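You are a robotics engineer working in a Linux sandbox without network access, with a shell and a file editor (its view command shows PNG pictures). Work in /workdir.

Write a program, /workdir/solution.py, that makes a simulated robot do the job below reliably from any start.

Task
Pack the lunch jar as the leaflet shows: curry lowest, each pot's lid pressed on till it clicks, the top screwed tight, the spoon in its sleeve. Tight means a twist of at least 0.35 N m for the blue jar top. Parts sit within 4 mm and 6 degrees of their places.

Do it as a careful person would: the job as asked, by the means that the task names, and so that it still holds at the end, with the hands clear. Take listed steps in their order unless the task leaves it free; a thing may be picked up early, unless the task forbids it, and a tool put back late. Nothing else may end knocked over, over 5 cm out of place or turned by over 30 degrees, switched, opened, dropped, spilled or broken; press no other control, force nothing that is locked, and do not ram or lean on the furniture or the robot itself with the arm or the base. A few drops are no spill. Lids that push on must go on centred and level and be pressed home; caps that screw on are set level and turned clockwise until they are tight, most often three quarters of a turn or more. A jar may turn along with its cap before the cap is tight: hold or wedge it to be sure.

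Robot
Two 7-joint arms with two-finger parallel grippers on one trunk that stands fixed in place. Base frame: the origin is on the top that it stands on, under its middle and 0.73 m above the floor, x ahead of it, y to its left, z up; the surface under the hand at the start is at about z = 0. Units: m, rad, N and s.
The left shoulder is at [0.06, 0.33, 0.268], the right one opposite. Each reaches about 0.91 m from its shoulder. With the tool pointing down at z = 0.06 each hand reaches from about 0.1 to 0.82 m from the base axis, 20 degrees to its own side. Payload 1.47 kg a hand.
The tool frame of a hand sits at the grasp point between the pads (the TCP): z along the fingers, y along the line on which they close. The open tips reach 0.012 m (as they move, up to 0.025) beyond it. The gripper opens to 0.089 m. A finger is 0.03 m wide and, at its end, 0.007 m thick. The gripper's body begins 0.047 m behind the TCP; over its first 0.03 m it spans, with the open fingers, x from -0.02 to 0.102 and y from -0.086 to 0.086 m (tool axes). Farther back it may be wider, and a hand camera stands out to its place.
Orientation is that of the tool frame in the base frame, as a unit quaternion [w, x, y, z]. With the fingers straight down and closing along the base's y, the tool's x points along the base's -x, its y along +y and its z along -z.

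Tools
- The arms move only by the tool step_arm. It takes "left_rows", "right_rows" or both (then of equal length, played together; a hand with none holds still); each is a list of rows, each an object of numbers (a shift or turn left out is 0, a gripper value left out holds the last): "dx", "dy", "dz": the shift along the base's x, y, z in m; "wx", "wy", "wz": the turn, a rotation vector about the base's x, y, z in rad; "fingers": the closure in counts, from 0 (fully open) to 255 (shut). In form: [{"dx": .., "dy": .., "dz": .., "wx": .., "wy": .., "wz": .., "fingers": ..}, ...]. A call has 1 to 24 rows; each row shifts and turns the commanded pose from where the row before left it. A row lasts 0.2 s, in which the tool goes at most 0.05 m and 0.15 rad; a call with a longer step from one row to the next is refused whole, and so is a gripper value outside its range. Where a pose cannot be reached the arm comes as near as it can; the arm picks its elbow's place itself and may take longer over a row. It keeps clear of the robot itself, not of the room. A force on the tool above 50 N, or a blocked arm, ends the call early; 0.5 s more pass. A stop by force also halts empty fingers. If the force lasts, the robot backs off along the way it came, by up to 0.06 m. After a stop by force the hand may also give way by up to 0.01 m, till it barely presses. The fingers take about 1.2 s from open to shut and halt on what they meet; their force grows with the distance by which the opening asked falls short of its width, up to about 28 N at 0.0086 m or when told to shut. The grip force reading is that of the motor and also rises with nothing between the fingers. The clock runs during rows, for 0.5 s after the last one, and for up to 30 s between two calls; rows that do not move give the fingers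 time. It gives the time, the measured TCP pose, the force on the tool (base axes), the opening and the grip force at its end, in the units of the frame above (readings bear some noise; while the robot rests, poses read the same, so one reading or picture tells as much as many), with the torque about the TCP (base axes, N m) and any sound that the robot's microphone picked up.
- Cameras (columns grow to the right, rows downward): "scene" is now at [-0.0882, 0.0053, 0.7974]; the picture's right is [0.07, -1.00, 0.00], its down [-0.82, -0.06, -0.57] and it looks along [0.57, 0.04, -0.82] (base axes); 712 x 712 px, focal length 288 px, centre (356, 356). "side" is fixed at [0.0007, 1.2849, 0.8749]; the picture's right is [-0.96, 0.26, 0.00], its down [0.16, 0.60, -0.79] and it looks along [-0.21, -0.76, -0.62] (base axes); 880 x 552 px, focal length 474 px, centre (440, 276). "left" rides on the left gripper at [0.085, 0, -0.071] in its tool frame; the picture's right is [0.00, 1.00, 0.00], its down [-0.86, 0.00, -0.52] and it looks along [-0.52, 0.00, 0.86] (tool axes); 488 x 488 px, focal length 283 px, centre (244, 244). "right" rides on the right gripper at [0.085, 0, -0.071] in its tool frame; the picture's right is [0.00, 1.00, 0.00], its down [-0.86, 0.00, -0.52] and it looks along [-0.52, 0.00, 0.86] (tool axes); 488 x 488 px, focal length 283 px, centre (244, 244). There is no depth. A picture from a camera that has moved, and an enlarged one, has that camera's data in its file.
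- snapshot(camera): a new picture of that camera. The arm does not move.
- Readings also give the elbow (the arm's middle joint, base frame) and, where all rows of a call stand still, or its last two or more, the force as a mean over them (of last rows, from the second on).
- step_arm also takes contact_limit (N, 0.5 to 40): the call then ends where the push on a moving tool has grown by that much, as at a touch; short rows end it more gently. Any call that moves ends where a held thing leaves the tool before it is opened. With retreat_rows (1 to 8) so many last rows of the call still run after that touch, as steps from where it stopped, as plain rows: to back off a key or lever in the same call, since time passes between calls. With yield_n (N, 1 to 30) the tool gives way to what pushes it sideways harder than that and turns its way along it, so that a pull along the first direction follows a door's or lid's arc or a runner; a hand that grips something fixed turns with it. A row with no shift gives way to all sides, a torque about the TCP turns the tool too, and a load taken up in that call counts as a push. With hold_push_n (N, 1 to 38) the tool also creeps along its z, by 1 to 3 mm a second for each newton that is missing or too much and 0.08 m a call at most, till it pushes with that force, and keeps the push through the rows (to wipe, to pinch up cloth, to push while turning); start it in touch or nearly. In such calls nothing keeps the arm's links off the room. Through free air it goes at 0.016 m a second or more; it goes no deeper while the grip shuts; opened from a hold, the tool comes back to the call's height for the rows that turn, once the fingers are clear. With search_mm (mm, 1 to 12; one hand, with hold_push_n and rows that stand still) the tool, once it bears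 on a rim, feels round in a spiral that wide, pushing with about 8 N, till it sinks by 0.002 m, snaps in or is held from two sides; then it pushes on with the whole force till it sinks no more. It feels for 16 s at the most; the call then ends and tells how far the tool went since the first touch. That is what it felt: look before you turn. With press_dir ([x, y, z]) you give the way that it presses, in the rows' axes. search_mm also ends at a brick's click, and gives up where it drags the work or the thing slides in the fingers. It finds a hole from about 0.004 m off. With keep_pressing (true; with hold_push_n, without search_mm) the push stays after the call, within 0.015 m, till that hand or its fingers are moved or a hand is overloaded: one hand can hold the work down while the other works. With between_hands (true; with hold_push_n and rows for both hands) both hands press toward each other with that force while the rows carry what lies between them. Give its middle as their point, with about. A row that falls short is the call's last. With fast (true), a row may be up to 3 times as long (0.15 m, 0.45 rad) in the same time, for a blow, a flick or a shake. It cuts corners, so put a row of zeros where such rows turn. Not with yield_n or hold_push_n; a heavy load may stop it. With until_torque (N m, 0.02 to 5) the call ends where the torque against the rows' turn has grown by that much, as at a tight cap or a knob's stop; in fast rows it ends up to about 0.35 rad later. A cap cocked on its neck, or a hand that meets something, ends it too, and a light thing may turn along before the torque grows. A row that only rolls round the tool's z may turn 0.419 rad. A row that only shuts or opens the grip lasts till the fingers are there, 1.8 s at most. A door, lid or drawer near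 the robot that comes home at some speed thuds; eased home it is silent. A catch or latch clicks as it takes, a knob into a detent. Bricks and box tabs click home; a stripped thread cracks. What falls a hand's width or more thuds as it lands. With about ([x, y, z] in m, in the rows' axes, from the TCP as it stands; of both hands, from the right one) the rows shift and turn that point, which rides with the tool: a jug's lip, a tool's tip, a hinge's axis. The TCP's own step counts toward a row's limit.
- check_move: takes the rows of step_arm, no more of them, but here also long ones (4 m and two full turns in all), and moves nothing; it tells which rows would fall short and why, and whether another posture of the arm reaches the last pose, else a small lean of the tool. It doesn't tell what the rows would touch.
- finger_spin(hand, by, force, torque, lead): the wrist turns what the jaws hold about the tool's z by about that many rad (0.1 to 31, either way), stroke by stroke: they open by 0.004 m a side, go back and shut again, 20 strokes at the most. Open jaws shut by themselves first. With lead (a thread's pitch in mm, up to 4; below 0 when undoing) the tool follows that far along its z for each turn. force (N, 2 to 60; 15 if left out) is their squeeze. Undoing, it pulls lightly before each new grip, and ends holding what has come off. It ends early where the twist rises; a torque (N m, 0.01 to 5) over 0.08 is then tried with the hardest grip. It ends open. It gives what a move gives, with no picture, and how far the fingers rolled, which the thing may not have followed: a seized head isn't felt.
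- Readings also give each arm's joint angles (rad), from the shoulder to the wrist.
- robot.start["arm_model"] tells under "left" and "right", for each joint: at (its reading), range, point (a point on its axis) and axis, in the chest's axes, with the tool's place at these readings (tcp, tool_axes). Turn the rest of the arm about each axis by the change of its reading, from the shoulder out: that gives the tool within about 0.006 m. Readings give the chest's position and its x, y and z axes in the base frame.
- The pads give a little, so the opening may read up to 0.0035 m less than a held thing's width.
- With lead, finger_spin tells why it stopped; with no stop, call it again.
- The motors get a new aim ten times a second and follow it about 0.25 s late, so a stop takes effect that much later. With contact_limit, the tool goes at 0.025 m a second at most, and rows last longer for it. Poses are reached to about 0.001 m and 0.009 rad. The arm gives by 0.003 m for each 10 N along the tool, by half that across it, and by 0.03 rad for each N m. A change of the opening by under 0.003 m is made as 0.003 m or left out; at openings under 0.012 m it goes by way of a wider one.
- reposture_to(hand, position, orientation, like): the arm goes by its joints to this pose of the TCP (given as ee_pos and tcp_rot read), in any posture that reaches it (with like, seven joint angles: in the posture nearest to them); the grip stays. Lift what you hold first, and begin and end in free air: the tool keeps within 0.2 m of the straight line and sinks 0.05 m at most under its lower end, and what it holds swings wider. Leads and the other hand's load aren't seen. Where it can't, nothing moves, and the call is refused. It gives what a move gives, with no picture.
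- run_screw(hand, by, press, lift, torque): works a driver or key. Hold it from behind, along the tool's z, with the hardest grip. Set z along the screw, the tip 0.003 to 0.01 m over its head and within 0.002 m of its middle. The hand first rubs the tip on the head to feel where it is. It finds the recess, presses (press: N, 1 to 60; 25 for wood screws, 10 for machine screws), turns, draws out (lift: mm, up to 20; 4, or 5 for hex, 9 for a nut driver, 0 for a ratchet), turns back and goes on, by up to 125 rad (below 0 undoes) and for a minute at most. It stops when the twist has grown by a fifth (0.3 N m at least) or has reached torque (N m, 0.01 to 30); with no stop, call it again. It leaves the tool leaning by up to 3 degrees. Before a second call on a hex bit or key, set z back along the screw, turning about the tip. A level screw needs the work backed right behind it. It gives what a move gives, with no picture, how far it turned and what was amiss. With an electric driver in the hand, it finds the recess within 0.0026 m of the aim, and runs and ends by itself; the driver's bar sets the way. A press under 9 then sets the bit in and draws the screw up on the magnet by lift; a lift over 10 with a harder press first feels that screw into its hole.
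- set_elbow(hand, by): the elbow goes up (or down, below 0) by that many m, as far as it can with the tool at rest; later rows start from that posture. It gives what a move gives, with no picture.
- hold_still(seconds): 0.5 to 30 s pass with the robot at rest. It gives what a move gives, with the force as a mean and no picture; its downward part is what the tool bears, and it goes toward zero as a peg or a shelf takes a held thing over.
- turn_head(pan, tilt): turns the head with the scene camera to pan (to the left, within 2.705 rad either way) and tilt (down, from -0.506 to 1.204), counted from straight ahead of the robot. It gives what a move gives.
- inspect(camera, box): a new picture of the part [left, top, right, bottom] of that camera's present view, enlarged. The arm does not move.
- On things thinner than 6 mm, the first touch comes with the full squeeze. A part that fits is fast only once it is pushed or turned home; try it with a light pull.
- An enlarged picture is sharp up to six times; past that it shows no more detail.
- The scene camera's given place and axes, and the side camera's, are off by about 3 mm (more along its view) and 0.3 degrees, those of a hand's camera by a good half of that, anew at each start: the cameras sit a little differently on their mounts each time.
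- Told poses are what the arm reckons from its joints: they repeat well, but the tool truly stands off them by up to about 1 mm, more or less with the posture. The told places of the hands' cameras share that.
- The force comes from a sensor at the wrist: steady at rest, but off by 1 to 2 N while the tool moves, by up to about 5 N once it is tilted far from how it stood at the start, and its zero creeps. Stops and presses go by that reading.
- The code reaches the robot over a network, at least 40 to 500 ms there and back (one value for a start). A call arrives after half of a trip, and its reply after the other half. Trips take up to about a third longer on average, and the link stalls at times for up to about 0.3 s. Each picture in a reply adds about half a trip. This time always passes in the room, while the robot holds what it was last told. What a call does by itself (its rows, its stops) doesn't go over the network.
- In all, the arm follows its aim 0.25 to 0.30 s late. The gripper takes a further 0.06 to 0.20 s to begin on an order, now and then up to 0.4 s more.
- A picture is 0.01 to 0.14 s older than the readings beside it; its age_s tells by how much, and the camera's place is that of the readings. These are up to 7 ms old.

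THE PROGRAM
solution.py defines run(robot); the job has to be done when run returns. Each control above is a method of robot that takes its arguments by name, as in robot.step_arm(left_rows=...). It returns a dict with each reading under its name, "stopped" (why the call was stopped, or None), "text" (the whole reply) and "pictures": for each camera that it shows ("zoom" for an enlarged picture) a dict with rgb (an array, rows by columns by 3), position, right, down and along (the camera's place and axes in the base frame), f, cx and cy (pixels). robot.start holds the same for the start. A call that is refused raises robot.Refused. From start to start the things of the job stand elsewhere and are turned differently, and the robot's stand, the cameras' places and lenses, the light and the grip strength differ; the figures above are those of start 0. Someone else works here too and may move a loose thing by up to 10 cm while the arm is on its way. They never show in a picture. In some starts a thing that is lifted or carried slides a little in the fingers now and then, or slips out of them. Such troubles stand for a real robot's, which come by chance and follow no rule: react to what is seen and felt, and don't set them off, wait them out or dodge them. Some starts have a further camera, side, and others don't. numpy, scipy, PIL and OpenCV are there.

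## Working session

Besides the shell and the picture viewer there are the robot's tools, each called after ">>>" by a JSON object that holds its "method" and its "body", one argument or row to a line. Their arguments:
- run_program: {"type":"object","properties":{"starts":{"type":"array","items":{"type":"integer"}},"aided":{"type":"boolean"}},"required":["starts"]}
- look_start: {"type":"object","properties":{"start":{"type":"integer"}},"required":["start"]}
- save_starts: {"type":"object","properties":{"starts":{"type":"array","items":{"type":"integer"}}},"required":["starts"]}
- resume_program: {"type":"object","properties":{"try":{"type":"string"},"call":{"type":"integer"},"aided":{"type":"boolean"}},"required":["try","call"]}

Start 0 reads:
time_s: 0.0
left_ee_pos: [0.3645, 0.1434, 0.3292]
left_tcp_rot: [0.0, 0.0, 1.0, 0.0]
left_wrist_force: [0.0, 0.0, 0.0]
left_torque: [0.0, 0.0, 0.0]
left_gripper_width: 0.0888
left_grasp_force: 0.1
left_joint angles: [1.072, -0.459, -0.41, 2.149, -0.18, 1.421, -2.414]
left_elbow: [0.0371, 0.4159, 0.5519]
right_ee_pos: [0.3459, -0.1831, 0.356]
right_tcp_rot: [0.0, -0.001, 1.0, 0.0]
right_wrist_force: [0.0, 0.0, 0.0]
right_torque: [0.0, 0.0, 0.0]
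right_gripper_width: 0.0888
right_grasp_force: 0.0
right_joint angles: [1.08, -0.593, -0.424, 2.152, -0.232, 1.543, -2.414]
right_elbow: [0.0199, -0.45, 0.5379]
chest position: [0.0001, -0.0001, 0.2681]
chest axes: [[1.0, 0.0, 0.0], [0.0, 1.0, 0.0], [0.0, 0.0, 1.0]]
head pan, tilt: [0.075, 0.962]
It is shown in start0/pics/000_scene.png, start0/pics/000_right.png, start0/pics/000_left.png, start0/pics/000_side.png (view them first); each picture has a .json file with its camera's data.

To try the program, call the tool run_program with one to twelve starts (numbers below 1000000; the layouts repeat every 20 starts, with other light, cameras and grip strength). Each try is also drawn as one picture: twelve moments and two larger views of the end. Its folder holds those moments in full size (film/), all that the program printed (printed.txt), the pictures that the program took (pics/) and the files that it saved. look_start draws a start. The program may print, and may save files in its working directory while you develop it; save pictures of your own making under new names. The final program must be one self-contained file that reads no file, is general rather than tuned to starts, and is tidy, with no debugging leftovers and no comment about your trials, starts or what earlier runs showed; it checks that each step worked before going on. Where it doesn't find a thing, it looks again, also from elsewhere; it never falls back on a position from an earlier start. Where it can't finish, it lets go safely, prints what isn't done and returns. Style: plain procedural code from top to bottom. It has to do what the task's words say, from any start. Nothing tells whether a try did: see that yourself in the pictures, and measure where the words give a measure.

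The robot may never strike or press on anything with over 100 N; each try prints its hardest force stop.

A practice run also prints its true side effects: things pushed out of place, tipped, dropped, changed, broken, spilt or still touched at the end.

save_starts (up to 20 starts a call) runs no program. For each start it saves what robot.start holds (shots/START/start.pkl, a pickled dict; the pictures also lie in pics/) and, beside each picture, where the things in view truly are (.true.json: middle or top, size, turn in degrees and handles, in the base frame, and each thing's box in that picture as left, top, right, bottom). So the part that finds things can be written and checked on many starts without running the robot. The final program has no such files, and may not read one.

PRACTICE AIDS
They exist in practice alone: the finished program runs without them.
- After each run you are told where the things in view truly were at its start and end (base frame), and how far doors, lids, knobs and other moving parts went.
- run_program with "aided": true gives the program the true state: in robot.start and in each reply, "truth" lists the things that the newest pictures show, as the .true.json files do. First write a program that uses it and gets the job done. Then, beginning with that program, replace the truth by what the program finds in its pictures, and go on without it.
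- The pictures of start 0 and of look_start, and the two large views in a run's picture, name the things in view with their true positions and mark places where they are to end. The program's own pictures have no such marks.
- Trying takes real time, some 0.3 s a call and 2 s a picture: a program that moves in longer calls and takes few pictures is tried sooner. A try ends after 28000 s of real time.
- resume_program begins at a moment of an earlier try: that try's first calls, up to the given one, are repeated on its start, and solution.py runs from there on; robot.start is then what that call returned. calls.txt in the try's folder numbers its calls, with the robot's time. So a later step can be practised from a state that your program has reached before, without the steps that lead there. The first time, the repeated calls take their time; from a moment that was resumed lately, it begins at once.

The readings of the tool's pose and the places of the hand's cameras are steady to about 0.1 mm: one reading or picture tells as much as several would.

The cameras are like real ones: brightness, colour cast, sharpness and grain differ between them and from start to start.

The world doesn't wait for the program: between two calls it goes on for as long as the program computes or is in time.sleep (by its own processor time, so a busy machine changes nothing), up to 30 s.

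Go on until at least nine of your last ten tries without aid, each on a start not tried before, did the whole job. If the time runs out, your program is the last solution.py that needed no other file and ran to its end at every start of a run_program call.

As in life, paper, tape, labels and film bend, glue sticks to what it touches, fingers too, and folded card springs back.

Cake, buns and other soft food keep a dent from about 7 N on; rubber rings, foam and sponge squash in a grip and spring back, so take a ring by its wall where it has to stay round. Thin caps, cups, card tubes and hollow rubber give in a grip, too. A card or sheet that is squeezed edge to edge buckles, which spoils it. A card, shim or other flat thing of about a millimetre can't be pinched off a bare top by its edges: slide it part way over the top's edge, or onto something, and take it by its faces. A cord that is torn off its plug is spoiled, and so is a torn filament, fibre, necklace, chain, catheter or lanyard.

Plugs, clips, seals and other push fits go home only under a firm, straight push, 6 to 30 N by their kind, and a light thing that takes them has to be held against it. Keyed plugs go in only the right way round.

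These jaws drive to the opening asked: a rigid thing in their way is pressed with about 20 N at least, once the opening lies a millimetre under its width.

```bash
cd /workdir; ls -laR . | head -50; for f in start0/pics/*.json; do echo $f; cat $f; echo; done; nproc; free -g; python3 -V
```

```text
.:
total 16
drwxr-xr-x  4 agent agent 4096 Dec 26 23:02 .
drwxr-xr-x 22 root  root  4096 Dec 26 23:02 ..
drwxr-xr-x  2 agent agent 4096 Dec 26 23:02 pics
drwxr-xr-x  3 agent agent 4096 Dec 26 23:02 start0

./pics:
total 8
drwxr-xr-x 2 agent agent 4096 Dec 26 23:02 .
drwxr-xr-x 4 agent agent 4096 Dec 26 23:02 ..

./start0:
total 12
drwxr-xr-x 3 agent agent 4096 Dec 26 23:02 .
drwxr-xr-x 4 agent agent 4096 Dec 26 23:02 ..
drwxr-xr-x 2 agent agent 4096 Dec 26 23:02 pics

./start0/pics:
total 1928
drwxr-xr-x 2 agent agent   4096 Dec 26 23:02 .
drwxr-xr-x 3 agent agent   4096 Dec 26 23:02 ..
-rw-r--r-- 1 agent agent    193 Jan  1  1970 000_left.json
-rw-r--r-- 1 agent agent 333797 Jan  1  1970 000_left.png
-rw-r--r-- 1 agent agent    194 Jan  1  1970 000_right.json
-rw-r--r-- 1 agent agent 356855 Jan  1  1970 000_right.png
-rw-r--r-- 1 agent agent    198 Jan  1  1970 000_scene.json
-rw-r--r-- 1 agent agent 625804 Jan  1  1970 000_scene.png
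-rw-r--r-- 1 agent agent    197 Jan  1  1970 000_side.json
-rw-r--r-- 1 agent agent 624985 Jan  1  1970 000_side.png
start0/pics/000_left.json
{"position": [0.2795, 0.1439, 0.4006], "right": [-0.0016, 1.0, 0.0003], "down": [0.856, 0.0012, 0.5171], "along": [0.5171, 0.0011, -0.856], "f": 283.3, "cx": 244.0, "cy": 244.0, "age_s": 0.049}
start0/pics/000_right.json
{"position": [0.2605, -0.183, 0.426], "right": [-0.003, 1.0, -0.0009], "down": [0.8563, 0.0031, 0.5166], "along": [0.5166, 0.0008, -0.8563], "f": 283.3, "cx": 244.0, "cy": 244.0, "age_s": 0.049}
start0/pics/000_scene.json
{"position": [-0.0882, 0.0053, 0.7974], "right": [0.0743, -0.9972, 0.0], "down": [-0.8182, -0.0609, -0.5716], "along": [0.5701, 0.0425, -0.8205], "f": 287.5, "cx": 356.0, "cy": 356.0, "age_s": 0.03}
start0/pics/000_side.json
{"position": [0.0007, 1.2849, 0.8749], "right": [-0.9648, 0.2629, 0.0], "down": [0.1627, 0.5972, -0.7854], "along": [-0.2065, -0.7578, -0.619], "f": 474.4, "cx": 440.0, "cy": 276.0, "age_s": 0.067}
2
               total        used        free      shared  buff/cache   available
Mem:               3           0           3           0           0           3
Swap:              0           0           0
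Python 3.13.15
```

View /workdir/start0/pics/000_scene.png

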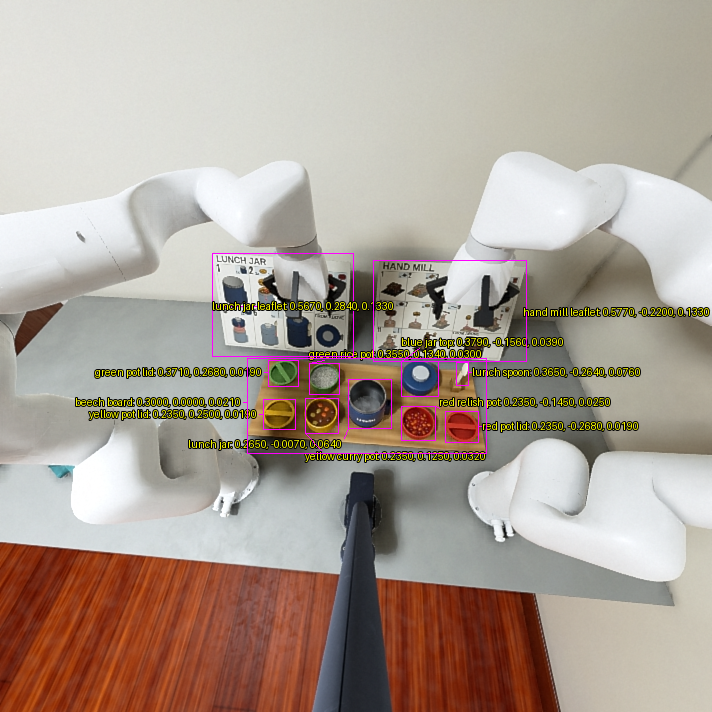

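View /workdir/start0/pics/000_side.png

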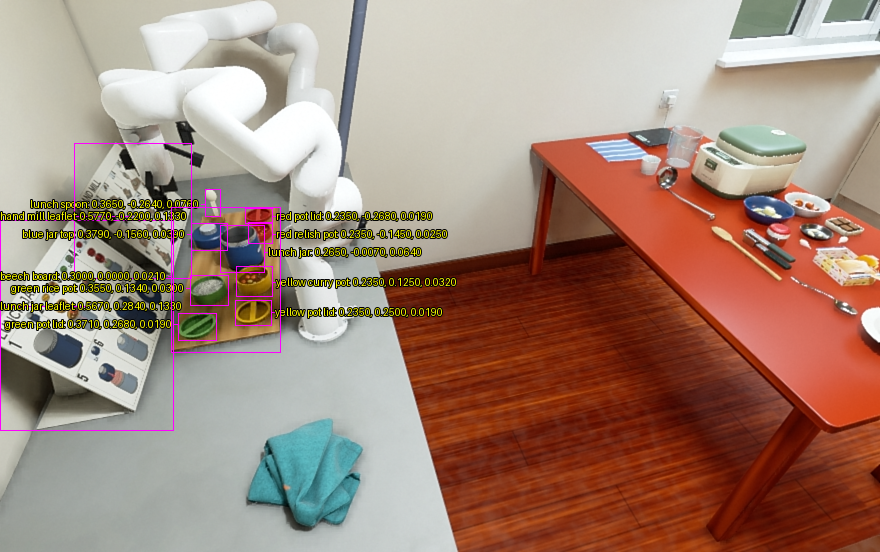

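View /workdir/start0/pics/000_left.png

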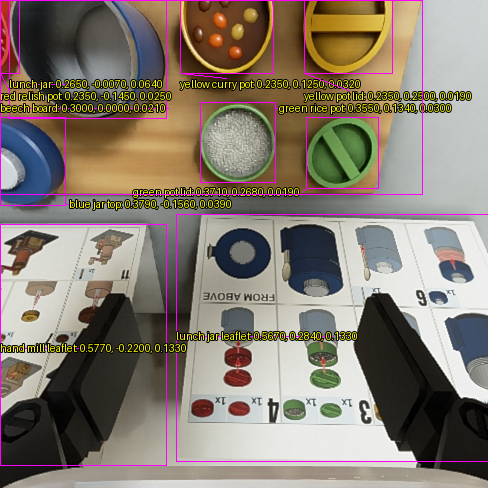

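View /workdir/start0/pics/000_right.png

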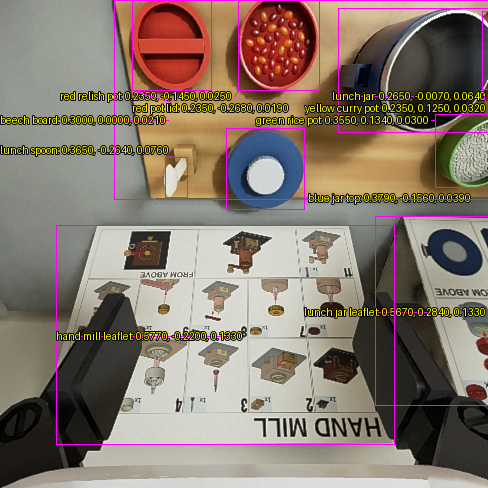

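>>> {"method": "save_starts", "body": {
  "starts": [0,1,2,3,4,5,6,7,8,9,10,11,12,13,14,15,16,17,18,19]
}}

```text
shots/0: start.pkl, pics/000_scene.true.json, pics/000_right.true.json, pics/000_left.true.json, pics/000_side.true.json
shots/1: start.pkl, pics/000_scene.true.json, pics/000_right.true.json, pics/000_left.true.json, pics/000_side.true.json
shots/2: start.pkl, pics/000_scene.true.json, pics/000_right.true.json, pics/000_left.true.json, pics/000_side.true.json
shots/3: start.pkl, pics/000_scene.true.json, pics/000_right.true.json, pics/000_left.true.json, pics/000_side.true.json
shots/4: start.pkl, pics/000_scene.true.json, pics/000_right.true.json, pics/000_left.true.json, pics/000_side.true.json
shots/5: start.pkl, pics/000_scene.true.json, pics/000_right.true.json, pics/000_left.true.json, pics/000_side.true.json
shots/6: start.pkl, pics/000_scene.true.json, pics/000_right.true.json, pics/000_left.true.json, pics/000_side.true.json
shots/7: start.pkl, pics/000_scene.true.json, pics/000_right.true.json, pics/000_left.true.json, pics/000_side.true.json
shots/8: start.pkl, pics/000_scene.true.json, pics/000_right.true.json, pics/000_left.true.json, pics/000_side.true.json
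shots/9: start.pkl, pics/000_scene.true.json, pics/000_right.true.json, pics/000_left.true.json, pics/000_side.true.json
shots/10: start.pkl, pics/000_scene.true.json, pics/000_right.true.json, pics/000_left.true.json, pics/000_side.true.json
shots/11: start.pkl, pics/000_scene.true.json, pics/000_right.true.json, pics/000_left.true.json, pics/000_side.true.json
shots/12: start.pkl, pics/000_scene.true.json, pics/000_right.true.json, pics/000_left.true.json, pics/000_side.true.json
shots/13: start.pkl, pics/000_scene.true.json, pics/000_right.true.json, pics/000_left.true.json, pics/000_side.true.json
shots/14: start.pkl, pics/000_scene.true.json, pics/000_right.true.json, pics/000_left.true.json, pics/000_side.true.json
shots/15: start.pkl, pics/000_scene.true.json, pics/000_right.true.json, pics/000_left.true.json, pics/000_side.true.json
shots/16: start.pkl, pics/000_scene.true.json, pics/000_right.true.json, pics/000_left.true.json, pics/000_side.true.json
shots/17: start.pkl, pics/000_scene.true.json, pics/000_right.true.json, pics/000_left.true.json, pics/000_side.true.json
shots/18: start.pkl, pics/000_scene.true.json, pics/000_right.true.json, pics/000_left.true.json, pics/000_side.true.json
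shots/19: start.pkl, pics/000_scene.true.json, pics/000_right.true.json, pics/000_left.true.json, pics/000_side.true.json
```

```bash
cd /workdir; ls shots | head -30; ls -R shots/0; cat shots/0/pics/*scene*.true.json
```

```text
0
1
10
11
12
13
14
15
16
17
18
19
2
3
4
5
6
7
8
9
shots/0:
pics
start.pkl

shots/0/pics:
000_left.json
000_left.png
000_left.true.json
000_right.json
000_right.png
000_right.true.json
000_scene.json
000_scene.png
000_scene.true.json
000_side.json
000_side.png
000_side.true.json
{"time_s": 0.0, "things": [{"name": "lunch jar", "centre": [0.265, -0.007, 0.064], "size": [0.118, 0.104, 0.104], "yaw": -90.0, "tilt": 0, "foot_top_z": [0.012, 0.116], "box": [348, 379, 391, 428]}, {"name": "yellow curry pot", "centre": [0.235, 0.125, 0.032], "size": [0.09, 0.09, 0.04], "yaw": -90.0, "tilt": 0, "foot_top_z": [0.012, 0.052], "box": [305, 398, 338, 433]}, {"name": "green rice pot", "centre": [0.355, 0.134, 0.03], "size": [0.09, 0.09, 0.036], "yaw": 89.0, "tilt": 0, "foot_top_z": [0.012, 0.048], "box": [309, 363, 339, 394]}, {"name": "red relish pot", "centre": [0.235, -0.145, 0.025], "size": [0.09, 0.09, 0.026], "yaw": -90.0, "tilt": 0, "foot_top_z": [0.012, 0.038], "box": [401, 406, 435, 440]}, {"name": "lunch spoon", "centre": [0.365, -0.264, 0.076], "size": [0.007, 0.034, 0.128], "yaw": -90.0, "tilt": 0, "foot_top_z": [0.012, 0.14], "box": [456, 362, 468, 385]}, {"name": "yellow pot lid", "centre": [0.235, 0.25, 0.019], "size": [0.09, 0.09, 0.014], "yaw": -90.0, "tilt": 0, "foot_top_z": [0.012, 0.026], "box": [263, 399, 295, 429]}, {"name": "green pot lid", "centre": [0.371, 0.268, 0.019], "size": [0.09, 0.09, 0.014], "yaw": 39.0, "tilt": 0, "foot_top_z": [0.012, 0.026], "box": [268, 360, 298, 386]}, {"name": "red pot lid", "centre": [0.235, -0.268, 0.019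], "size": [0.09, 0.09, 0.014], "yaw": -90.0, "tilt": 0, "foot_top_z": [0.012, 0.026], "box": [445, 411, 478, 442]}, {"name": "blue jar top", "centre": [0.379, -0.156, 0.039], "size": [0.106, 0.106, 0.053], "yaw": 175.0, "tilt": 0, "foot_top_z": [0.012, 0.065], "box": [401, 361, 438, 396]}, {"name": "lunch jar leaflet", "centre": [0.567, 0.284, 0.133], "size": [0.42, 0.193, 0.265], "yaw": -92.0, "tilt": 0, "foot_top_z": [0.0, 0.265], "box": [212, 253, 353, 356]}, {"name": "hand mill leaflet", "centre": [0.577, -0.22, 0.133], "size": [0.42, 0.193, 0.265], "yaw": -90.0, "tilt": 0, "foot_top_z": [0.0, 0.265], "box": [373, 260, 526, 361]}, {"name": "beech board", "centre": [0.3, 0.0, 0.021], "size": [0.66, 0.26, 0.042], "yaw": -90.0, "tilt": 0, "foot_top_z": [0.0, 0.042], "box": [247, 358, 486, 453]}]}
```

```bash
cd /workdir; cat > show.py <<'E'
import json,glob,pickle,numpy as np
for s in range(20):
    T={}
    for f in glob.glob(f'shots/{s}/pics/*.true.json'):
        for t in json.load(open(f))['things']: T[t['name']]=t
    st=pickle.load(open(f'shots/{s}/start.pkl','rb'))
    print('== start',s, st['left_ee_pos'], st['right_ee_pos'], st['head pan, tilt'], list(st['pictures'].keys()), st['chest position'])
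    for n,t in sorted(T.items()):
        print('   %-22s'%n,t['centre'],t['size'],t['yaw'],t['tilt'],t['foot_top_z'], {k:v for k,v in t.items() if k not in('name','centre','size','yaw','tilt','foot_top_z','box')} or '')
E
python3 show.py
```

```text
== start 0 [0.3645, 0.1434, 0.3292] [0.3459, -0.1831, 0.356] [0.075, 0.962] ['scene', 'right', 'left', 'side'] [0.0001, -0.0001, 0.2681]
   beech board            [0.3, 0.0, 0.021] [0.66, 0.26, 0.042] -90.0 0 [0.0, 0.042] 
   blue jar top           [0.379, -0.156, 0.039] [0.106, 0.106, 0.053] 175.0 0 [0.012, 0.065] 
   green pot lid          [0.371, 0.268, 0.019] [0.09, 0.09, 0.014] 39.0 0 [0.012, 0.026] 
   green rice pot         [0.355, 0.134, 0.03] [0.09, 0.09, 0.036] 89.0 0 [0.012, 0.048] 
   hand mill leaflet      [0.577, -0.22, 0.133] [0.42, 0.193, 0.265] -90.0 0 [0.0, 0.265] 
   lunch jar              [0.265, -0.007, 0.064] [0.118, 0.104, 0.104] -90.0 0 [0.012, 0.116] 
   lunch jar leaflet      [0.567, 0.284, 0.133] [0.42, 0.193, 0.265] -92.0 0 [0.0, 0.265] 
   lunch spoon            [0.365, -0.264, 0.076] [0.007, 0.034, 0.128] -90.0 0 [0.012, 0.14] 
   red pot lid            [0.235, -0.268, 0.019] [0.09, 0.09, 0.014] -90.0 0 [0.012, 0.026] 
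   red relish pot         [0.235, -0.145, 0.025] [0.09, 0.09, 0.026] -90.0 0 [0.012, 0.038] 
   yellow curry pot       [0.235, 0.125, 0.032] [0.09, 0.09, 0.04] -90.0 0 [0.012, 0.052] 
   yellow pot lid         [0.235, 0.25, 0.019] [0.09, 0.09, 0.014] -90.0 0 [0.012, 0.026] 
== start 1 [0.4402, 0.1427, 0.2956] [0.442, -0.2179, 0.3872] [-0.033, 1.009] ['scene', 'right', 'left', 'side'] [-0.0002, -0.0001, 0.268]
   beech board            [0.3, -0.05, 0.021] [0.66, 0.26, 0.042] -90.0 0 [0.0, 0.042] 
   blue jar top           [0.391, -0.198, 0.039] [0.106, 0.106, 0.053] -84.0 0 [0.012, 0.065] 
   green pot lid          [0.414, 0.243, 0.019] [0.09, 0.09, 0.014] -91.0 0 [0.012, 0.026] 
   green rice pot         [0.415, 0.067, 0.03] [0.09, 0.09, 0.036] 93.0 0 [0.012, 0.048] 
   hand mill leaflet      [0.577, -0.27, 0.133] [0.42, 0.193, 0.265] -90.0 0 [0.0, 0.265] 
   lunch jar              [0.339, -0.062, 0.064] [0.118, 0.104, 0.104] -165.0 0 [0.012, 0.116] 
   lunch jar leaflet      [0.577, 0.17, 0.133] [0.42, 0.193, 0.265] -90.0 0 [0.0, 0.265] 
   lunch spoon            [0.365, -0.314, 0.076] [0.007, 0.034, 0.128] -90.0 0 [0.012, 0.14] 
   red pot lid            [0.267, -0.351, 0.019] [0.09, 0.09, 0.014] 6.0 0 [0.012, 0.026] 
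   red relish pot         [0.235, -0.195, 0.025] [0.09, 0.09, 0.026] -90.0 0 [0.012, 0.038] 
   yellow curry pot       [0.235, 0.075, 0.032] [0.09, 0.09, 0.04] -90.0 0 [0.012, 0.052] 
   yellow pot lid         [0.245, 0.252, 0.019] [0.09, 0.09, 0.014] 59.0 0 [0.012, 0.026] 
== start 2 [0.405, 0.2243, 0.3298] [0.4452, -0.1269, 0.2854] [0.028, 1.073] ['scene', 'right', 'left', 'side'] [-0.0001, 0.0003, 0.2679]
   beech board            [0.35, 0.05, 0.021] [0.66, 0.26, 0.042] -90.0 0 [0.0, 0.042] 
   blue jar top           [0.439, -0.121, 0.039] [0.106, 0.106, 0.053] -171.0 0 [0.012, 0.065] 
   green pot lid          [0.457, 0.282, 0.019] [0.09, 0.09, 0.014] 90.0 0 [0.012, 0.026] 
   green rice pot         [0.442, 0.078, 0.03] [0.09, 0.09, 0.036] -24.0 0 [0.012, 0.048] 
   hand mill leaflet      [0.627, -0.17, 0.133] [0.42, 0.193, 0.265] -90.0 0 [0.0, 0.265] 
   lunch jar              [0.315, 0.043, 0.064] [0.118, 0.104, 0.104] -90.0 0 [0.012, 0.116] 
   lunch jar leaflet      [0.63, 0.314, 0.133] [0.42, 0.193, 0.265] -90.0 0 [0.0, 0.265] 
   lunch spoon            [0.415, -0.214, 0.076] [0.007, 0.034, 0.128] -90.0 0 [0.012, 0.14] 
   red pot lid            [0.207, -0.223, 0.016] [0.09, 0.09, 0.014] -79.0 14 [-0.003, 0.035] 
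   red relish pot         [0.285, -0.095, 0.025] [0.09, 0.09, 0.026] -90.0 0 [0.012, 0.038] 
   yellow curry pot       [0.285, 0.175, 0.032] [0.09, 0.09, 0.04] -90.0 0 [0.012, 0.052] 
   yellow pot lid         [0.23, 0.286, 0.019] [0.09, 0.09, 0.014] -170.0 0 [0.012, 0.026] 
== start 3 [0.3929, 0.245, 0.2976] [0.3761, -0.1099, 0.3589] [0.11, 1.056] ['scene', 'right', 'left', 'side'] [-0.0001, -0.0001, 0.268]
   beech board            [0.348, 0.049, 0.021] [0.66, 0.26, 0.042] -90.0 0 [0.0, 0.042] 
   blue jar top           [0.413, -0.096, 0.039] [0.106, 0.106, 0.053] -90.0 0 [0.012, 0.065] 
   green pot lid          [0.442, 0.361, 0.019] [0.09, 0.09, 0.014] -137.0 0 [0.012, 0.026] 
   green rice pot         [0.448, 0.077, 0.03] [0.09, 0.09, 0.036] -123.0 0 [0.012, 0.048] 
   hand mill leaflet      [0.627, -0.17, 0.133] [0.42, 0.193, 0.265] -90.0 0 [0.0, 0.265] 
   lunch jar              [0.313, 0.042, 0.064] [0.118, 0.104, 0.104] -90.0 0 [0.012, 0.116] 
   lunch jar leaflet      [0.627, 0.27, 0.133] [0.42, 0.193, 0.265] -90.0 0 [0.0, 0.265] 
   lunch spoon            [0.414, -0.215, 0.076] [0.007, 0.034, 0.128] -90.0 0 [0.012, 0.14] 
   red pot lid            [0.237, -0.262, 0.019] [0.09, 0.09, 0.014] -139.0 0 [0.012, 0.026] 
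   red relish pot         [0.283, -0.096, 0.025] [0.09, 0.09, 0.026] -90.0 0 [0.012, 0.038] 
   yellow curry pot       [0.283, 0.174, 0.032] [0.09, 0.09, 0.04] -90.0 0 [0.012, 0.052] 
   yellow pot lid         [0.266, 0.316, 0.019] [0.09, 0.09, 0.014] -124.0 0 [0.012, 0.026] 
== start 4 [0.3428, 0.1898, 0.3358] [0.3843, -0.0755, 0.3229] [0.023, 1.107] ['scene', 'right', 'left', 'side'] [-0.0001, 0.0, 0.2679]
   beech board            [0.3, 0.05, 0.021] [0.66, 0.26, 0.042] -90.0 0 [0.0, 0.042] 
   blue jar top           [0.365, -0.095, 0.039] [0.106, 0.106, 0.053] -90.0 0 [0.012, 0.065] 
   green pot lid          [0.345, 0.334, 0.019] [0.09, 0.09, 0.014] 12.0 0 [0.012, 0.026] 
   green rice pot         [0.398, 0.194, 0.03] [0.09, 0.09, 0.036] -52.0 0 [0.012, 0.048] 
   hand mill leaflet      [0.577, -0.17, 0.133] [0.42, 0.193, 0.265] -90.0 0 [0.0, 0.265] 
   lunch jar              [0.265, 0.043, 0.064] [0.118, 0.104, 0.104] -90.0 0 [0.012, 0.116] 
   lunch jar leaflet      [0.577, 0.27, 0.133] [0.42, 0.193, 0.265] -90.0 0 [0.0, 0.265] 
   lunch spoon            [0.365, -0.214, 0.076] [0.007, 0.034, 0.128] -90.0 0 [0.012, 0.14] 
   red pot lid            [0.24, -0.253, 0.019] [0.09, 0.09, 0.014] -141.0 0 [0.012, 0.026] 
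   red relish pot         [0.235, -0.095, 0.025] [0.09, 0.09, 0.026] -90.0 0 [0.012, 0.038] 
   yellow curry pot       [0.235, 0.175, 0.032] [0.09, 0.09, 0.04] -90.0 0 [0.012, 0.052] 
   yellow pot lid         [0.228, 0.311, 0.019] [0.09, 0.09, 0.014] 86.0 0 [0.012, 0.026] 
== start 5 [0.3839, 0.0756, 0.3307] [0.3884, -0.2512, 0.333] [-0.147, 1.005] ['scene', 'right', 'left', 'side'] [-0.0, 0.0, 0.2681]
   beech board            [0.35, -0.05, 0.021] [0.66, 0.26, 0.042] -90.0 0 [0.0, 0.042] 
   blue jar top           [0.415, -0.195, 0.039] [0.106, 0.106, 0.053] -90.0 0 [0.012, 0.065] 
   green pot lid          [0.444, 0.274, 0.019] [0.09, 0.09, 0.014] 91.0 0 [0.012, 0.026] 
   green rice pot         [0.448, -0.055, 0.03] [0.09, 0.09, 0.036] -158.0 0 [0.012, 0.048] 
   hand mill leaflet      [0.627, -0.27, 0.133] [0.42, 0.193, 0.265] -90.0 0 [0.0, 0.265] 
   lunch jar              [0.315, -0.057, 0.064] [0.118, 0.104, 0.104] -90.0 0 [0.012, 0.116] 
   lunch jar leaflet      [0.627, 0.214, 0.133] [0.42, 0.193, 0.265] -92.0 0 [0.0, 0.265] 
   lunch spoon            [0.415, -0.314, 0.076] [0.007, 0.034, 0.128] -90.0 0 [0.012, 0.14] 
   red pot lid            [0.306, -0.352, 0.019] [0.09, 0.09, 0.014] -147.0 0 [0.012, 0.026] 
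   red relish pot         [0.285, -0.195, 0.025] [0.09, 0.09, 0.026] -90.0 0 [0.012, 0.038] 
   yellow curry pot       [0.285, 0.075, 0.032] [0.09, 0.09, 0.04] -90.0 0 [0.012, 0.052] 
   yellow pot lid         [0.319, 0.247, 0.019] [0.09, 0.09, 0.014] -19.0 0 [0.012, 0.026] 
== start 6 [0.3722, 0.1224, 0.3101] [0.4074, -0.2203, 0.3296] [-0.084, 1.052] ['scene', 'right', 'left', 'side'] [-0.0001, -0.0, 0.2679]
   beech board            [0.347, -0.06, 0.021] [0.66, 0.26, 0.042] -91.0 0 [0.0, 0.042] 
   blue jar top           [0.453, -0.122, 0.039] [0.106, 0.106, 0.053] -87.0 0 [0.012, 0.065] 
   green pot lid          [0.413, 0.23, 0.019] [0.09, 0.09, 0.014] 87.0 0 [0.012, 0.026] 
   green rice pot         [0.445, 0.105, 0.03] [0.09, 0.09, 0.036] -15.0 0 [0.012, 0.048] 
   hand mill leaflet      [0.627, -0.27, 0.133] [0.42, 0.193, 0.265] -90.0 0 [0.0, 0.265] 
   lunch jar              [0.312, -0.067, 0.064] [0.118, 0.104, 0.104] -91.0 0 [0.012, 0.116] 
   lunch jar leaflet      [0.627, 0.215, 0.133] [0.42, 0.193, 0.265] -90.0 0 [0.0, 0.265] 
   lunch spoon            [0.409, -0.325, 0.076] [0.007, 0.034, 0.128] -91.0 0 [0.012, 0.14] 
   red pot lid            [0.326, -0.369, 0.019] [0.09, 0.09, 0.014] -173.0 0 [0.012, 0.026] 
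   red relish pot         [0.28, -0.205, 0.025] [0.09, 0.09, 0.026] -91.0 0 [0.012, 0.038] 
   yellow curry pot       [0.283, 0.065, 0.032] [0.09, 0.09, 0.04] -91.0 0 [0.012, 0.052] 
   yellow pot lid         [0.247, 0.183, 0.019] [0.09, 0.09, 0.014] -158.0 0 [0.012, 0.026] 
== start 7 [0.3692, 0.1305, 0.3096] [0.384, -0.2583, 0.3222] [-0.044, 0.974] ['scene', 'right', 'left', 'side'] [0.0, -0.0, 0.268]
   beech board            [0.35, -0.05, 0.021] [0.66, 0.26, 0.042] -90.0 0 [0.0, 0.042] 
   blue jar top           [0.439, -0.216, 0.039] [0.106, 0.106, 0.053] 70.0 0 [0.012, 0.065] 
   green pot lid          [0.436, 0.261, 0.019] [0.09, 0.09, 0.014] -164.0 0 [0.012, 0.026] 
   green rice pot         [0.441, 0.071, 0.03] [0.09, 0.09, 0.036] -90.0 0 [0.012, 0.048] 
   hand mill leaflet      [0.627, -0.27, 0.133] [0.42, 0.193, 0.265] -90.0 0 [0.0, 0.265] 
   lunch jar              [0.315, -0.057, 0.064] [0.118, 0.104, 0.104] -90.0 0 [0.012, 0.116] 
   lunch jar leaflet      [0.606, 0.205, 0.133] [0.42, 0.193, 0.265] -89.0 0 [0.0, 0.265] 
   lunch spoon            [0.415, -0.314, 0.076] [0.007, 0.034, 0.128] -90.0 0 [0.012, 0.14] 
   red pot lid            [0.294, -0.365, 0.019] [0.09, 0.09, 0.014] 39.0 0 [0.012, 0.026] 
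   red relish pot         [0.285, -0.195, 0.025] [0.09, 0.09, 0.026] -90.0 0 [0.012, 0.038] 
   yellow curry pot       [0.285, 0.075, 0.032] [0.09, 0.09, 0.04] -90.0 0 [0.012, 0.052] 
   yellow pot lid         [0.278, 0.263, 0.019] [0.09, 0.09, 0.014] -35.0 0 [0.012, 0.026] 
== start 8 [0.3706, 0.1268, 0.3803] [0.3607, -0.1519, 0.3161] [0.003, 1.047] ['scene', 'right', 'left', 'side'] [-0.0, -0.0001, 0.2681]
   beech board            [0.35, 0.0, 0.021] [0.66, 0.26, 0.042] -90.0 0 [0.0, 0.042] 
   blue jar top           [0.45, -0.064, 0.039] [0.106, 0.106, 0.053] 93.0 0 [0.012, 0.065] 
   green pot lid          [0.457, 0.286, 0.019] [0.09, 0.09, 0.014] 162.0 0 [0.012, 0.026] 
   green rice pot         [0.451, 0.082, 0.03] [0.09, 0.09, 0.036] -156.0 0 [0.012, 0.048] 
   hand mill leaflet      [0.627, -0.22, 0.133] [0.42, 0.193, 0.265] -90.0 0 [0.0, 0.265] 
   lunch jar              [0.315, -0.007, 0.064] [0.118, 0.104, 0.104] -90.0 0 [0.012, 0.116] 
   lunch jar leaflet      [0.627, 0.22, 0.133] [0.42, 0.193, 0.265] -90.0 0 [0.0, 0.265] 
   lunch spoon            [0.415, -0.264, 0.076] [0.007, 0.034, 0.128] -90.0 0 [0.012, 0.14] 
   red pot lid            [0.26, -0.293, 0.019] [0.09, 0.09, 0.014] -81.0 0 [0.012, 0.026] 
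   red relish pot         [0.289, -0.168, 0.025] [0.09, 0.09, 0.026] 164.0 0 [0.012, 0.038] 
   yellow curry pot       [0.285, 0.125, 0.032] [0.09, 0.09, 0.04] -90.0 0 [0.012, 0.052] 
   yellow pot lid         [0.278, 0.265, 0.019] [0.09, 0.09, 0.014] -100.0 0 [0.012, 0.026] 
== start 9 [0.2624, 0.6758, 0.3268] [0.3893, -0.0442, 0.2818] [0.332, 1.082] ['scene', 'right', 'left', 'side'] [0.0002, 0.0, 0.268]
   beech board            [0.3, 0.1, 0.021] [0.66, 0.26, 0.042] -90.0 0 [0.0, 0.042] 
   blue jar top           [0.365, -0.045, 0.039] [0.106, 0.106, 0.053] -90.0 0 [0.012, 0.065] 
   green pot lid          [0.341, 0.417, 0.019] [0.09, 0.09, 0.014] -61.0 0 [0.012, 0.026] 
   green rice pot         [0.4, 0.202, 0.03] [0.09, 0.09, 0.036] -145.0 0 [0.012, 0.048] 
   hand mill leaflet      [0.577, -0.12, 0.133] [0.42, 0.193, 0.265] -90.0 0 [0.0, 0.265] 
   lunch jar              [0.265, 0.093, 0.064] [0.118, 0.104, 0.104] -90.0 0 [0.012, 0.116] 
   lunch spoon            [0.365, -0.164, 0.076] [0.007, 0.034, 0.128] -90.0 0 [0.012, 0.14] 
   red pot lid            [0.272, -0.182, 0.019] [0.09, 0.09, 0.014] -69.0 0 [0.012, 0.026] 
   red relish pot         [0.235, -0.045, 0.025] [0.09, 0.09, 0.026] -90.0 0 [0.012, 0.038] Traceback (most recent call last):
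  File "/workdir/show.py", line 9, in <module>
    print('   %-22s'%n,t['centre'],t['size'],t['yaw'],t['tilt'],t['foot_top_z'], {k:v for k,v in t.items() if k not in('name','centre','size','yaw','tilt','foot_top_z','box')} or '')
                                   ~^^^^^^^^
KeyError: 'size'
```

```bash
cd /workdir; python3 -c "
import pickle
st=pickle.load(open('shots/0/start.pkl','rb'))
for k,v in st.items():
    if k=='pictures':
        for c,p in v.items(): print(c,{a:(b.shape if a=='rgb' else b) for a,b in p.items()})
    else: print(k,repr(v))
"
python3 -c "
from PIL import Image
ims=[Image.open(f'shots/{s}/pics/000_scene.png') for s in range(20)]
print([i.size for i in ims])
W=Image.new('RGB',(5*400,4*400))
for k,i in enumerate(ims): W.paste(i.resize((400,400)),((k%5)*400,(k//5)*400))
W.save('pics/all_scene.png')
"
```

```text
stopped None
text 'time_s: 0.0\nleft_ee_pos: [0.3645, 0.1434, 0.3292]\nleft_tcp_rot: [0.0, 0.0, 1.0, 0.0]\nleft_wrist_force: [0.0, 0.0, 0.0]\nleft_torque: [0.0, 0.0, 0.0]\nleft_gripper_width: 0.0888\nleft_grasp_force: 0.1\nleft_joint angles: [1.072, -0.459, -0.41, 2.149, -0.18, 1.421, -2.414]\nleft_elbow: [0.0371, 0.4159, 0.5519]\nright_ee_pos: [0.3459, -0.1831, 0.356]\nright_tcp_rot: [0.0, -0.001, 1.0, 0.0]\nright_wrist_force: [0.0, 0.0, 0.0]\nright_torque: [0.0, 0.0, 0.0]\nright_gripper_width: 0.0888\nright_grasp_force: 0.0\nright_joint angles: [1.08, -0.593, -0.424, 2.152, -0.232, 1.543, -2.414]\nright_elbow: [0.0199, -0.45, 0.5379]\nchest position: [0.0001, -0.0001, 0.2681]\nchest axes: [[1.0, 0.0, 0.0], [0.0, 1.0, 0.0], [0.0, 0.0, 1.0]]\nhead pan, tilt: [0.075, 0.962]'
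time_s 0.0
left_ee_pos [0.3645, 0.1434, 0.3292]
left_tcp_rot [0.0, 0.0, 1.0, 0.0]
left_wrist_force [0.0, 0.0, 0.0]
left_torque [0.0, 0.0, 0.0]
left_gripper_width 0.0888
left_grasp_force 0.1
left_joint angles [1.072, -0.459, -0.41, 2.149, -0.18, 1.421, -2.414]
left_elbow [0.0371, 0.4159, 0.5519]
right_ee_pos [0.3459, -0.1831, 0.356]
right_tcp_rot [0.0, -0.001, 1.0, 0.0]
right_wrist_force [0.0, 0.0, 0.0]
right_torque [0.0, 0.0, 0.0]
right_gripper_width 0.0888
right_grasp_force 0.0
right_joint angles [1.08, -0.593, -0.424, 2.152, -0.232, 1.543, -2.414]
right_elbow [0.0199, -0.45, 0.5379]
chest position [0.0001, -0.0001, 0.2681]
chest axes [[1.0, 0.0, 0.0], [0.0, 1.0, 0.0], [0.0, 0.0, 1.0]]
head pan, tilt [0.075, 0.962]
scene {'position': array([-0.0882,  0.0053,  0.7974]), 'right': array([ 0.0743, -0.9972,  0.    ]), 'down': array([-0.8182, -0.0609, -0.5716]), 'along': array([ 0.5701,  0.0425, -0.8205]), 'f': 287.5, 'cx': 356.0, 'cy': 356.0, 'age_s': 0.03, 'rgb': (712, 712, 3)}
right {'position': array([ 0.2605, -0.183 ,  0.426 ]), 'right': array([-3.e-03,  1.e+00, -9.e-04]), 'down': array([0.8563, 0.0031, 0.5166]), 'along': array([ 5.166e-01,  8.000e-04, -8.563e-01]), 'f': 283.3, 'cx': 244.0, 'cy': 244.0, 'age_s': 0.049, 'rgb': (488, 488, 3)}
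left {'position': array([0.2795, 0.1439, 0.4006]), 'right': array([-1.6e-03,  1.0e+00,  3.0e-04]), 'down': array([0.856 , 0.0012, 0.5171]), 'along': array([ 0.5171,  0.0011, -0.856 ]), 'f': 283.3, 'cx': 244.0, 'cy': 244.0, 'age_s': 0.049, 'rgb': (488, 488, 3)}
side {'position': array([7.0000e-04, 1.2849e+00, 8.7490e-01]), 'right': array([-0.9648,  0.2629,  0.    ]), 'down': array([ 0.1627,  0.5972, -0.7854]), 'along': array([-0.2065, -0.7578, -0.619 ]), 'f': 474.4, 'cx': 440.0, 'cy': 276.0, 'age_s': 0.067, 'rgb': (552, 880, 3)}
arm_model {'left': {'at': [1.07163, -0.45867, -0.41033, 2.14885, -0.17994, 1.42087, -2.41414], 'range': [[-3.05433, 3.05433], [-2.02458, 2.05949], [-3.05433, 3.05433], [-0.05236, 3.15905], [-3.05433, 3.05433], [-1.65806, 3.10669], [-3.05433, 3.05433]], 'point': [[0.06, 0.33, 0.0], [0.06, 0.33, 0.0], [-0.0021, 0.4439, 0.2627], [0.0369, 0.416, 0.2841], [0.3077, 0.1938, 0.3081], [0.3077, 0.1938, 0.3081], [0.3645, 0.1433, 0.2111]], 'axis': [[0.0, 0.0, -1.0], [0.8779, 0.4788, 0.0], [0.212, -0.3888, -0.8966], [0.6338, 0.7531, -0.1767], [-0.7389, 0.657, 0.1499], [0.6645, 0.7473, 0.0003], [0.0003, -0.0006, 1.0]], 'slides': [False, False, False, False, False, False, False], 'tcp': [0.3645, 0.1434, 0.0613], 'tool_axes': [[-1.0, -0.0005, 0.0003], [-0.0005, 1.0, 0.0006], [-0.0003, 0.0006, -1.0]]}, 'right': {'at': [1.07984, -0.59428, -0.42377, 2.15251, -0.23248, 1.54287, -2.41431], 'range': [[-3.05433, 3.05433], [-2.02458, 2.05949], [-3.05433, 3.05433], [-0.05236, 3.15905], [-3.05433, 3.05433], [-1.65806, 3.10669], [-3.05433, 3.05433]], 'point': [[0.06, -0.33, 0.0], [0.06, -0.33, 0.0], [-0.0173, -0.4747, 0.2428], [0.0204, -0.4499, 0.2696], [0.2892, -0.2337, 0.3351], [0.2892, -0.2337, 0.3351], [0.3459, -0.1831, 0.238]], 'axis': [[0.0, 0.0, 1.0], [-0.8819, 0.4715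, 0.0], [-0.264, -0.4938, 0.8286], [-0.6433, 0.7302, 0.2302], [0.7455, 0.6659, -0.0289], [-0.6661, 0.7458, 0.0], [-0.0006, -0.0006, -1.0]], 'slides': [False, False, False, False, False, False, False], 'tcp': [0.3458, -0.1832, 0.0882], 'tool_axes': [[-1.0, -0.0018, 0.0006], [-0.0018, 1.0, -0.0006], [-0.0006, -0.0006, -1.0]]}}
[(712, 712), (712, 712), (712, 712), (712, 712), (712, 712), (712, 712), (712, 712), (712, 712), (712, 712), (712, 712), (712, 712), (712, 712), (712, 712), (712, 712), (712, 712), (712, 712), (712, 712), (712, 712), (712, 712), (712, 712)]
```

```bash
cd /workdir; cat > show.py <<'E'
import json,glob,pickle,numpy as np,sys
for s in map(int,sys.argv[1:]):
    T={}
    for f in glob.glob(f'shots/{s}/pics/*.true.json'):
        for t in json.load(open(f))['things']:
            if 'size' in t or t['name'] not in T: T[t['name']]=t
    st=pickle.load(open(f'shots/{s}/start.pkl','rb'))
    print('== start',s, st['left_ee_pos'], st['right_ee_pos'], st['head pan, tilt'], len(st['pictures']), round(st['pictures']['scene']['f']), round(st['pictures']['left']['f']),st['pictures']['scene']['position'])
    o=[]
    for n,t in sorted(T.items()):
        if 'size' not in t: o.append(str(t)); continue
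        if 'leaflet' in n: o.append('%s %s'%(n[:5],t['centre'][:2])); continue
        o.append('%s %s %d%s'%(n.replace(' pot','').replace('lunch ',''),t['centre'][:2],t['yaw'],' TILT %d'%t['tilt'] if t['tilt'] else ''))
    print('; '.join(o))
E
python3 show.py 9 10 11 12 13 14 15 16 17 18 19
```

```text
== start 9 [0.2624, 0.6758, 0.3268] [0.3893, -0.0442, 0.2818] [0.332, 1.082] 4 300 283 [-0.0992  0.0209  0.7892]
beech board [0.3, 0.1] -90; blue jar top [0.365, -0.045] -90; green lid [0.341, 0.417] -61; green rice [0.4, 0.202] -145; hand  [0.577, -0.12]; jar [0.265, 0.093] -90; spoon [0.365, -0.164] -90; red lid [0.272, -0.182] -69; red relish [0.235, -0.045] -90; {'name': 'teal t-shirt', 'centre': [0.121, 0.84, 0.022], 'corners': [[0.011, 0.822, 0.015], [0.125, 0.745, 0.017], [0.227, 0.871, 0.01], [0.066, 0.956, 0.005]], 'top_z': 0.065, 'own_corners': [[0.071, 0.817, 0.003], [0.125, 0.846, 0.002], [0.154, 0.778, 0.001], [0.078, 0.955, 0.002]], 'lies_open': 0.22, 'neck': [0.167, 0.875, 0.002], 'box': [447, 461, 546, 552]}; yellow curry [0.235, 0.225] -90; yellow lid [0.201, 0.408] -54
== start 10 [0.3792, 0.0997, 0.3849] [0.3513, -0.174, 0.3789] [0.089, 1.201] 4 267 283 [-0.1043  0.005   0.7822]
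beech board [0.35, -0.032] -89; blue jar top [0.417, -0.176] -89; green lid [0.432, 0.249] 108; green rice [0.413, 0.094] -89; hand  [0.627, -0.27]; jar [0.342, -0.048] -87; lunch [0.611, 0.186]; spoon [0.418, -0.296] -89; red lid [0.216, -0.301] -121 TILT 15; red relish [0.287, -0.178] -89; yellow curry [0.283, 0.092] -89; yellow lid [0.282, 0.217] -89
== start 11 [0.3527, 0.1717, 0.3336] [0.3857, -0.068, 0.361] [0.105, 1.122] 4 364 283 [-0.0988  0.0065  0.7867]
beech board [0.353, 0.059] -90; blue jar top [0.417, -0.086] -90; green lid [0.404, 0.305] 166; green rice [0.419, 0.184] -90; hand  [0.627, -0.17]; jar [0.338, 0.064] 8; lunch [0.625, 0.299]; spoon [0.416, -0.206] -90; red lid [0.212, -0.213] 23 TILT 14; red relish [0.287, -0.085] -90; yellow curry [0.289, 0.185] -90; yellow lid [0.266, 0.341] 140
== start 12 [0.4148, 0.2057, 0.3073] [0.418, -0.1988, 0.2811] [-0.005, 1.007] 4 312 283 [-9.090e-02 -4.000e-04  7.942e-01]
beech board [0.3, 0.0] -90; blue jar top [0.367, -0.168] -90; green lid [0.369, 0.292] 67; green rice [0.362, 0.163] -13; hand  [0.577, -0.22]; jar [0.364, -0.011] 179; lunch [0.564, 0.288]; spoon [0.365, -0.264] -90; red lid [0.255, -0.315] 75; red relish [0.235, -0.145] -90; yellow curry [0.235, 0.125] -90; yellow lid [0.21, 0.308] 48
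== start 13 [0.4224, 0.1891, 0.3155] [0.4397, -0.1442, 0.2839] [0.012, 1.094] 4 281 283 [-0.0965  0.0008  0.7885]
beech board [0.3, 0.05] -90; blue jar top [0.365, -0.095] -90; green lid [0.338, 0.297] 93; green rice [0.381, 0.116] 86; hand  [0.577, -0.17]; jar [0.265, 0.043] -90; lunch [0.566, 0.277]; spoon [0.365, -0.214] -90; red lid [0.223, -0.231] -68; red relish [0.235, -0.095] -90; yellow curry [0.235, 0.175] -90; yellow lid [0.22, 0.279] 87
== start 14 [0.3629, 0.1475, 0.3835] [0.4094, -0.2159, 0.3262] [-0.023, 1.082] 4 281 283 [-0.0957 -0.0015  0.7893]
beech board [0.3, 0.0] -90; blue jar top [0.395, -0.178] 115; green lid [0.365, 0.25] -90; green rice [0.416, 0.123] -5; hand  [0.577, -0.22]; jar [0.265, -0.007] -90; lunch [0.577, 0.22]; spoon [0.365, -0.264] -90; red lid [0.195, -0.276] -146; red relish [0.235, -0.145] -90; yellow curry [0.235, 0.125] -90; yellow lid [0.221, 0.307] 115
== start 15 [0.3644, 0.1437, 0.3476] [0.3491, -0.1788, 0.3846] [-0.161, 1.065] 4 275 283 [-0.0951 -0.0105  0.79  ]
beech board [0.349, -0.043] -88; blue jar top [0.452, -0.124] -168; green lid [0.349, 0.255] -174; green rice [0.446, 0.035] 13; hand  [0.627, -0.27]; jar [0.314, -0.05] -88; lunch [0.63, 0.182]; spoon [0.421, -0.305] -88; red lid [0.253, -0.362] -106; red relish [0.288, -0.189] -88; yellow curry [0.281, 0.081] -88; yellow lid [0.205, 0.191] 81 TILT 15
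== start 16 [0.355, 0.1657, 0.3299] [0.3678, -0.1343, 0.3384] [0.129, 1.063] 4 280 283 [-0.0949  0.0084  0.7906]
beech board [0.35, 0.05] -90; blue jar top [0.428, -0.097] 4; green lid [0.439, 0.292] 147; green rice [0.457, 0.092] 160; hand  [0.627, -0.17]; jar [0.315, 0.043] -90; lunch [0.627, 0.27]; spoon [0.415, -0.214] -90; red lid [0.236, -0.24] -91; red relish [0.285, -0.095] -90; yellow curry [0.285, 0.175] -90; yellow lid [0.281, 0.357] -150
== start 17 [0.4214, 0.1913, 0.2883] [0.3753, -0.1128, 0.3796] [0.031, 1.108] 4 284 283 [-0.0975  0.0019  0.7876]
beech board [0.298, 0.043] -90; blue jar top [0.364, -0.102] -90; green lid [0.397, 0.314] 5; green rice [0.409, 0.135] -104; hand  [0.577, -0.17]; jar [0.264, 0.035] -90; lunch [0.577, 0.27]; spoon [0.365, -0.221] -90; red lid [0.187, -0.245] 132; red relish [0.234, -0.103] -90; yellow curry [0.233, 0.167] -90; yellow lid [0.234, 0.311] -93
== start 18 [0.3831, 0.0811, 0.2894] [0.4109, -0.2142, 0.2949] [-0.058, 0.974] 4 311 283 [-0.0888 -0.0041  0.7966]
beech board [0.3, -0.05] -90; blue jar top [0.366, -0.223] 21; green lid [0.41, 0.266] -12; green rice [0.365, 0.075] -90; hand  [0.577, -0.27]; jar [0.265, -0.057] -90; lunch [0.577, 0.17]; spoon [0.365, -0.314] -90; red lid [0.235, -0.318] -90; red relish [0.235, -0.195] -90; yellow curry [0.235, 0.075] -90; yellow lid [0.261, 0.262] 172
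== start 19 [0.382, 0.0852, 0.3072] [0.3884, -0.2519, 0.3137] [-0.073, 1.038] 4 287 283 [-0.0929 -0.005   0.7921]
beech board [0.35, -0.05] -90; blue jar top [0.46, -0.105] -179; green lid [0.425, 0.273] -106; green rice [0.45, 0.014] -78; hand  [0.627, -0.27]; jar [0.315, -0.057] -90; lunch [0.627, 0.17]; spoon [0.415, -0.314] -90; red lid [0.275, -0.366] 127; red relish [0.285, -0.195] -90; yellow curry [0.285, 0.075] -90; yellow lid [0.257, 0.237] 167
```

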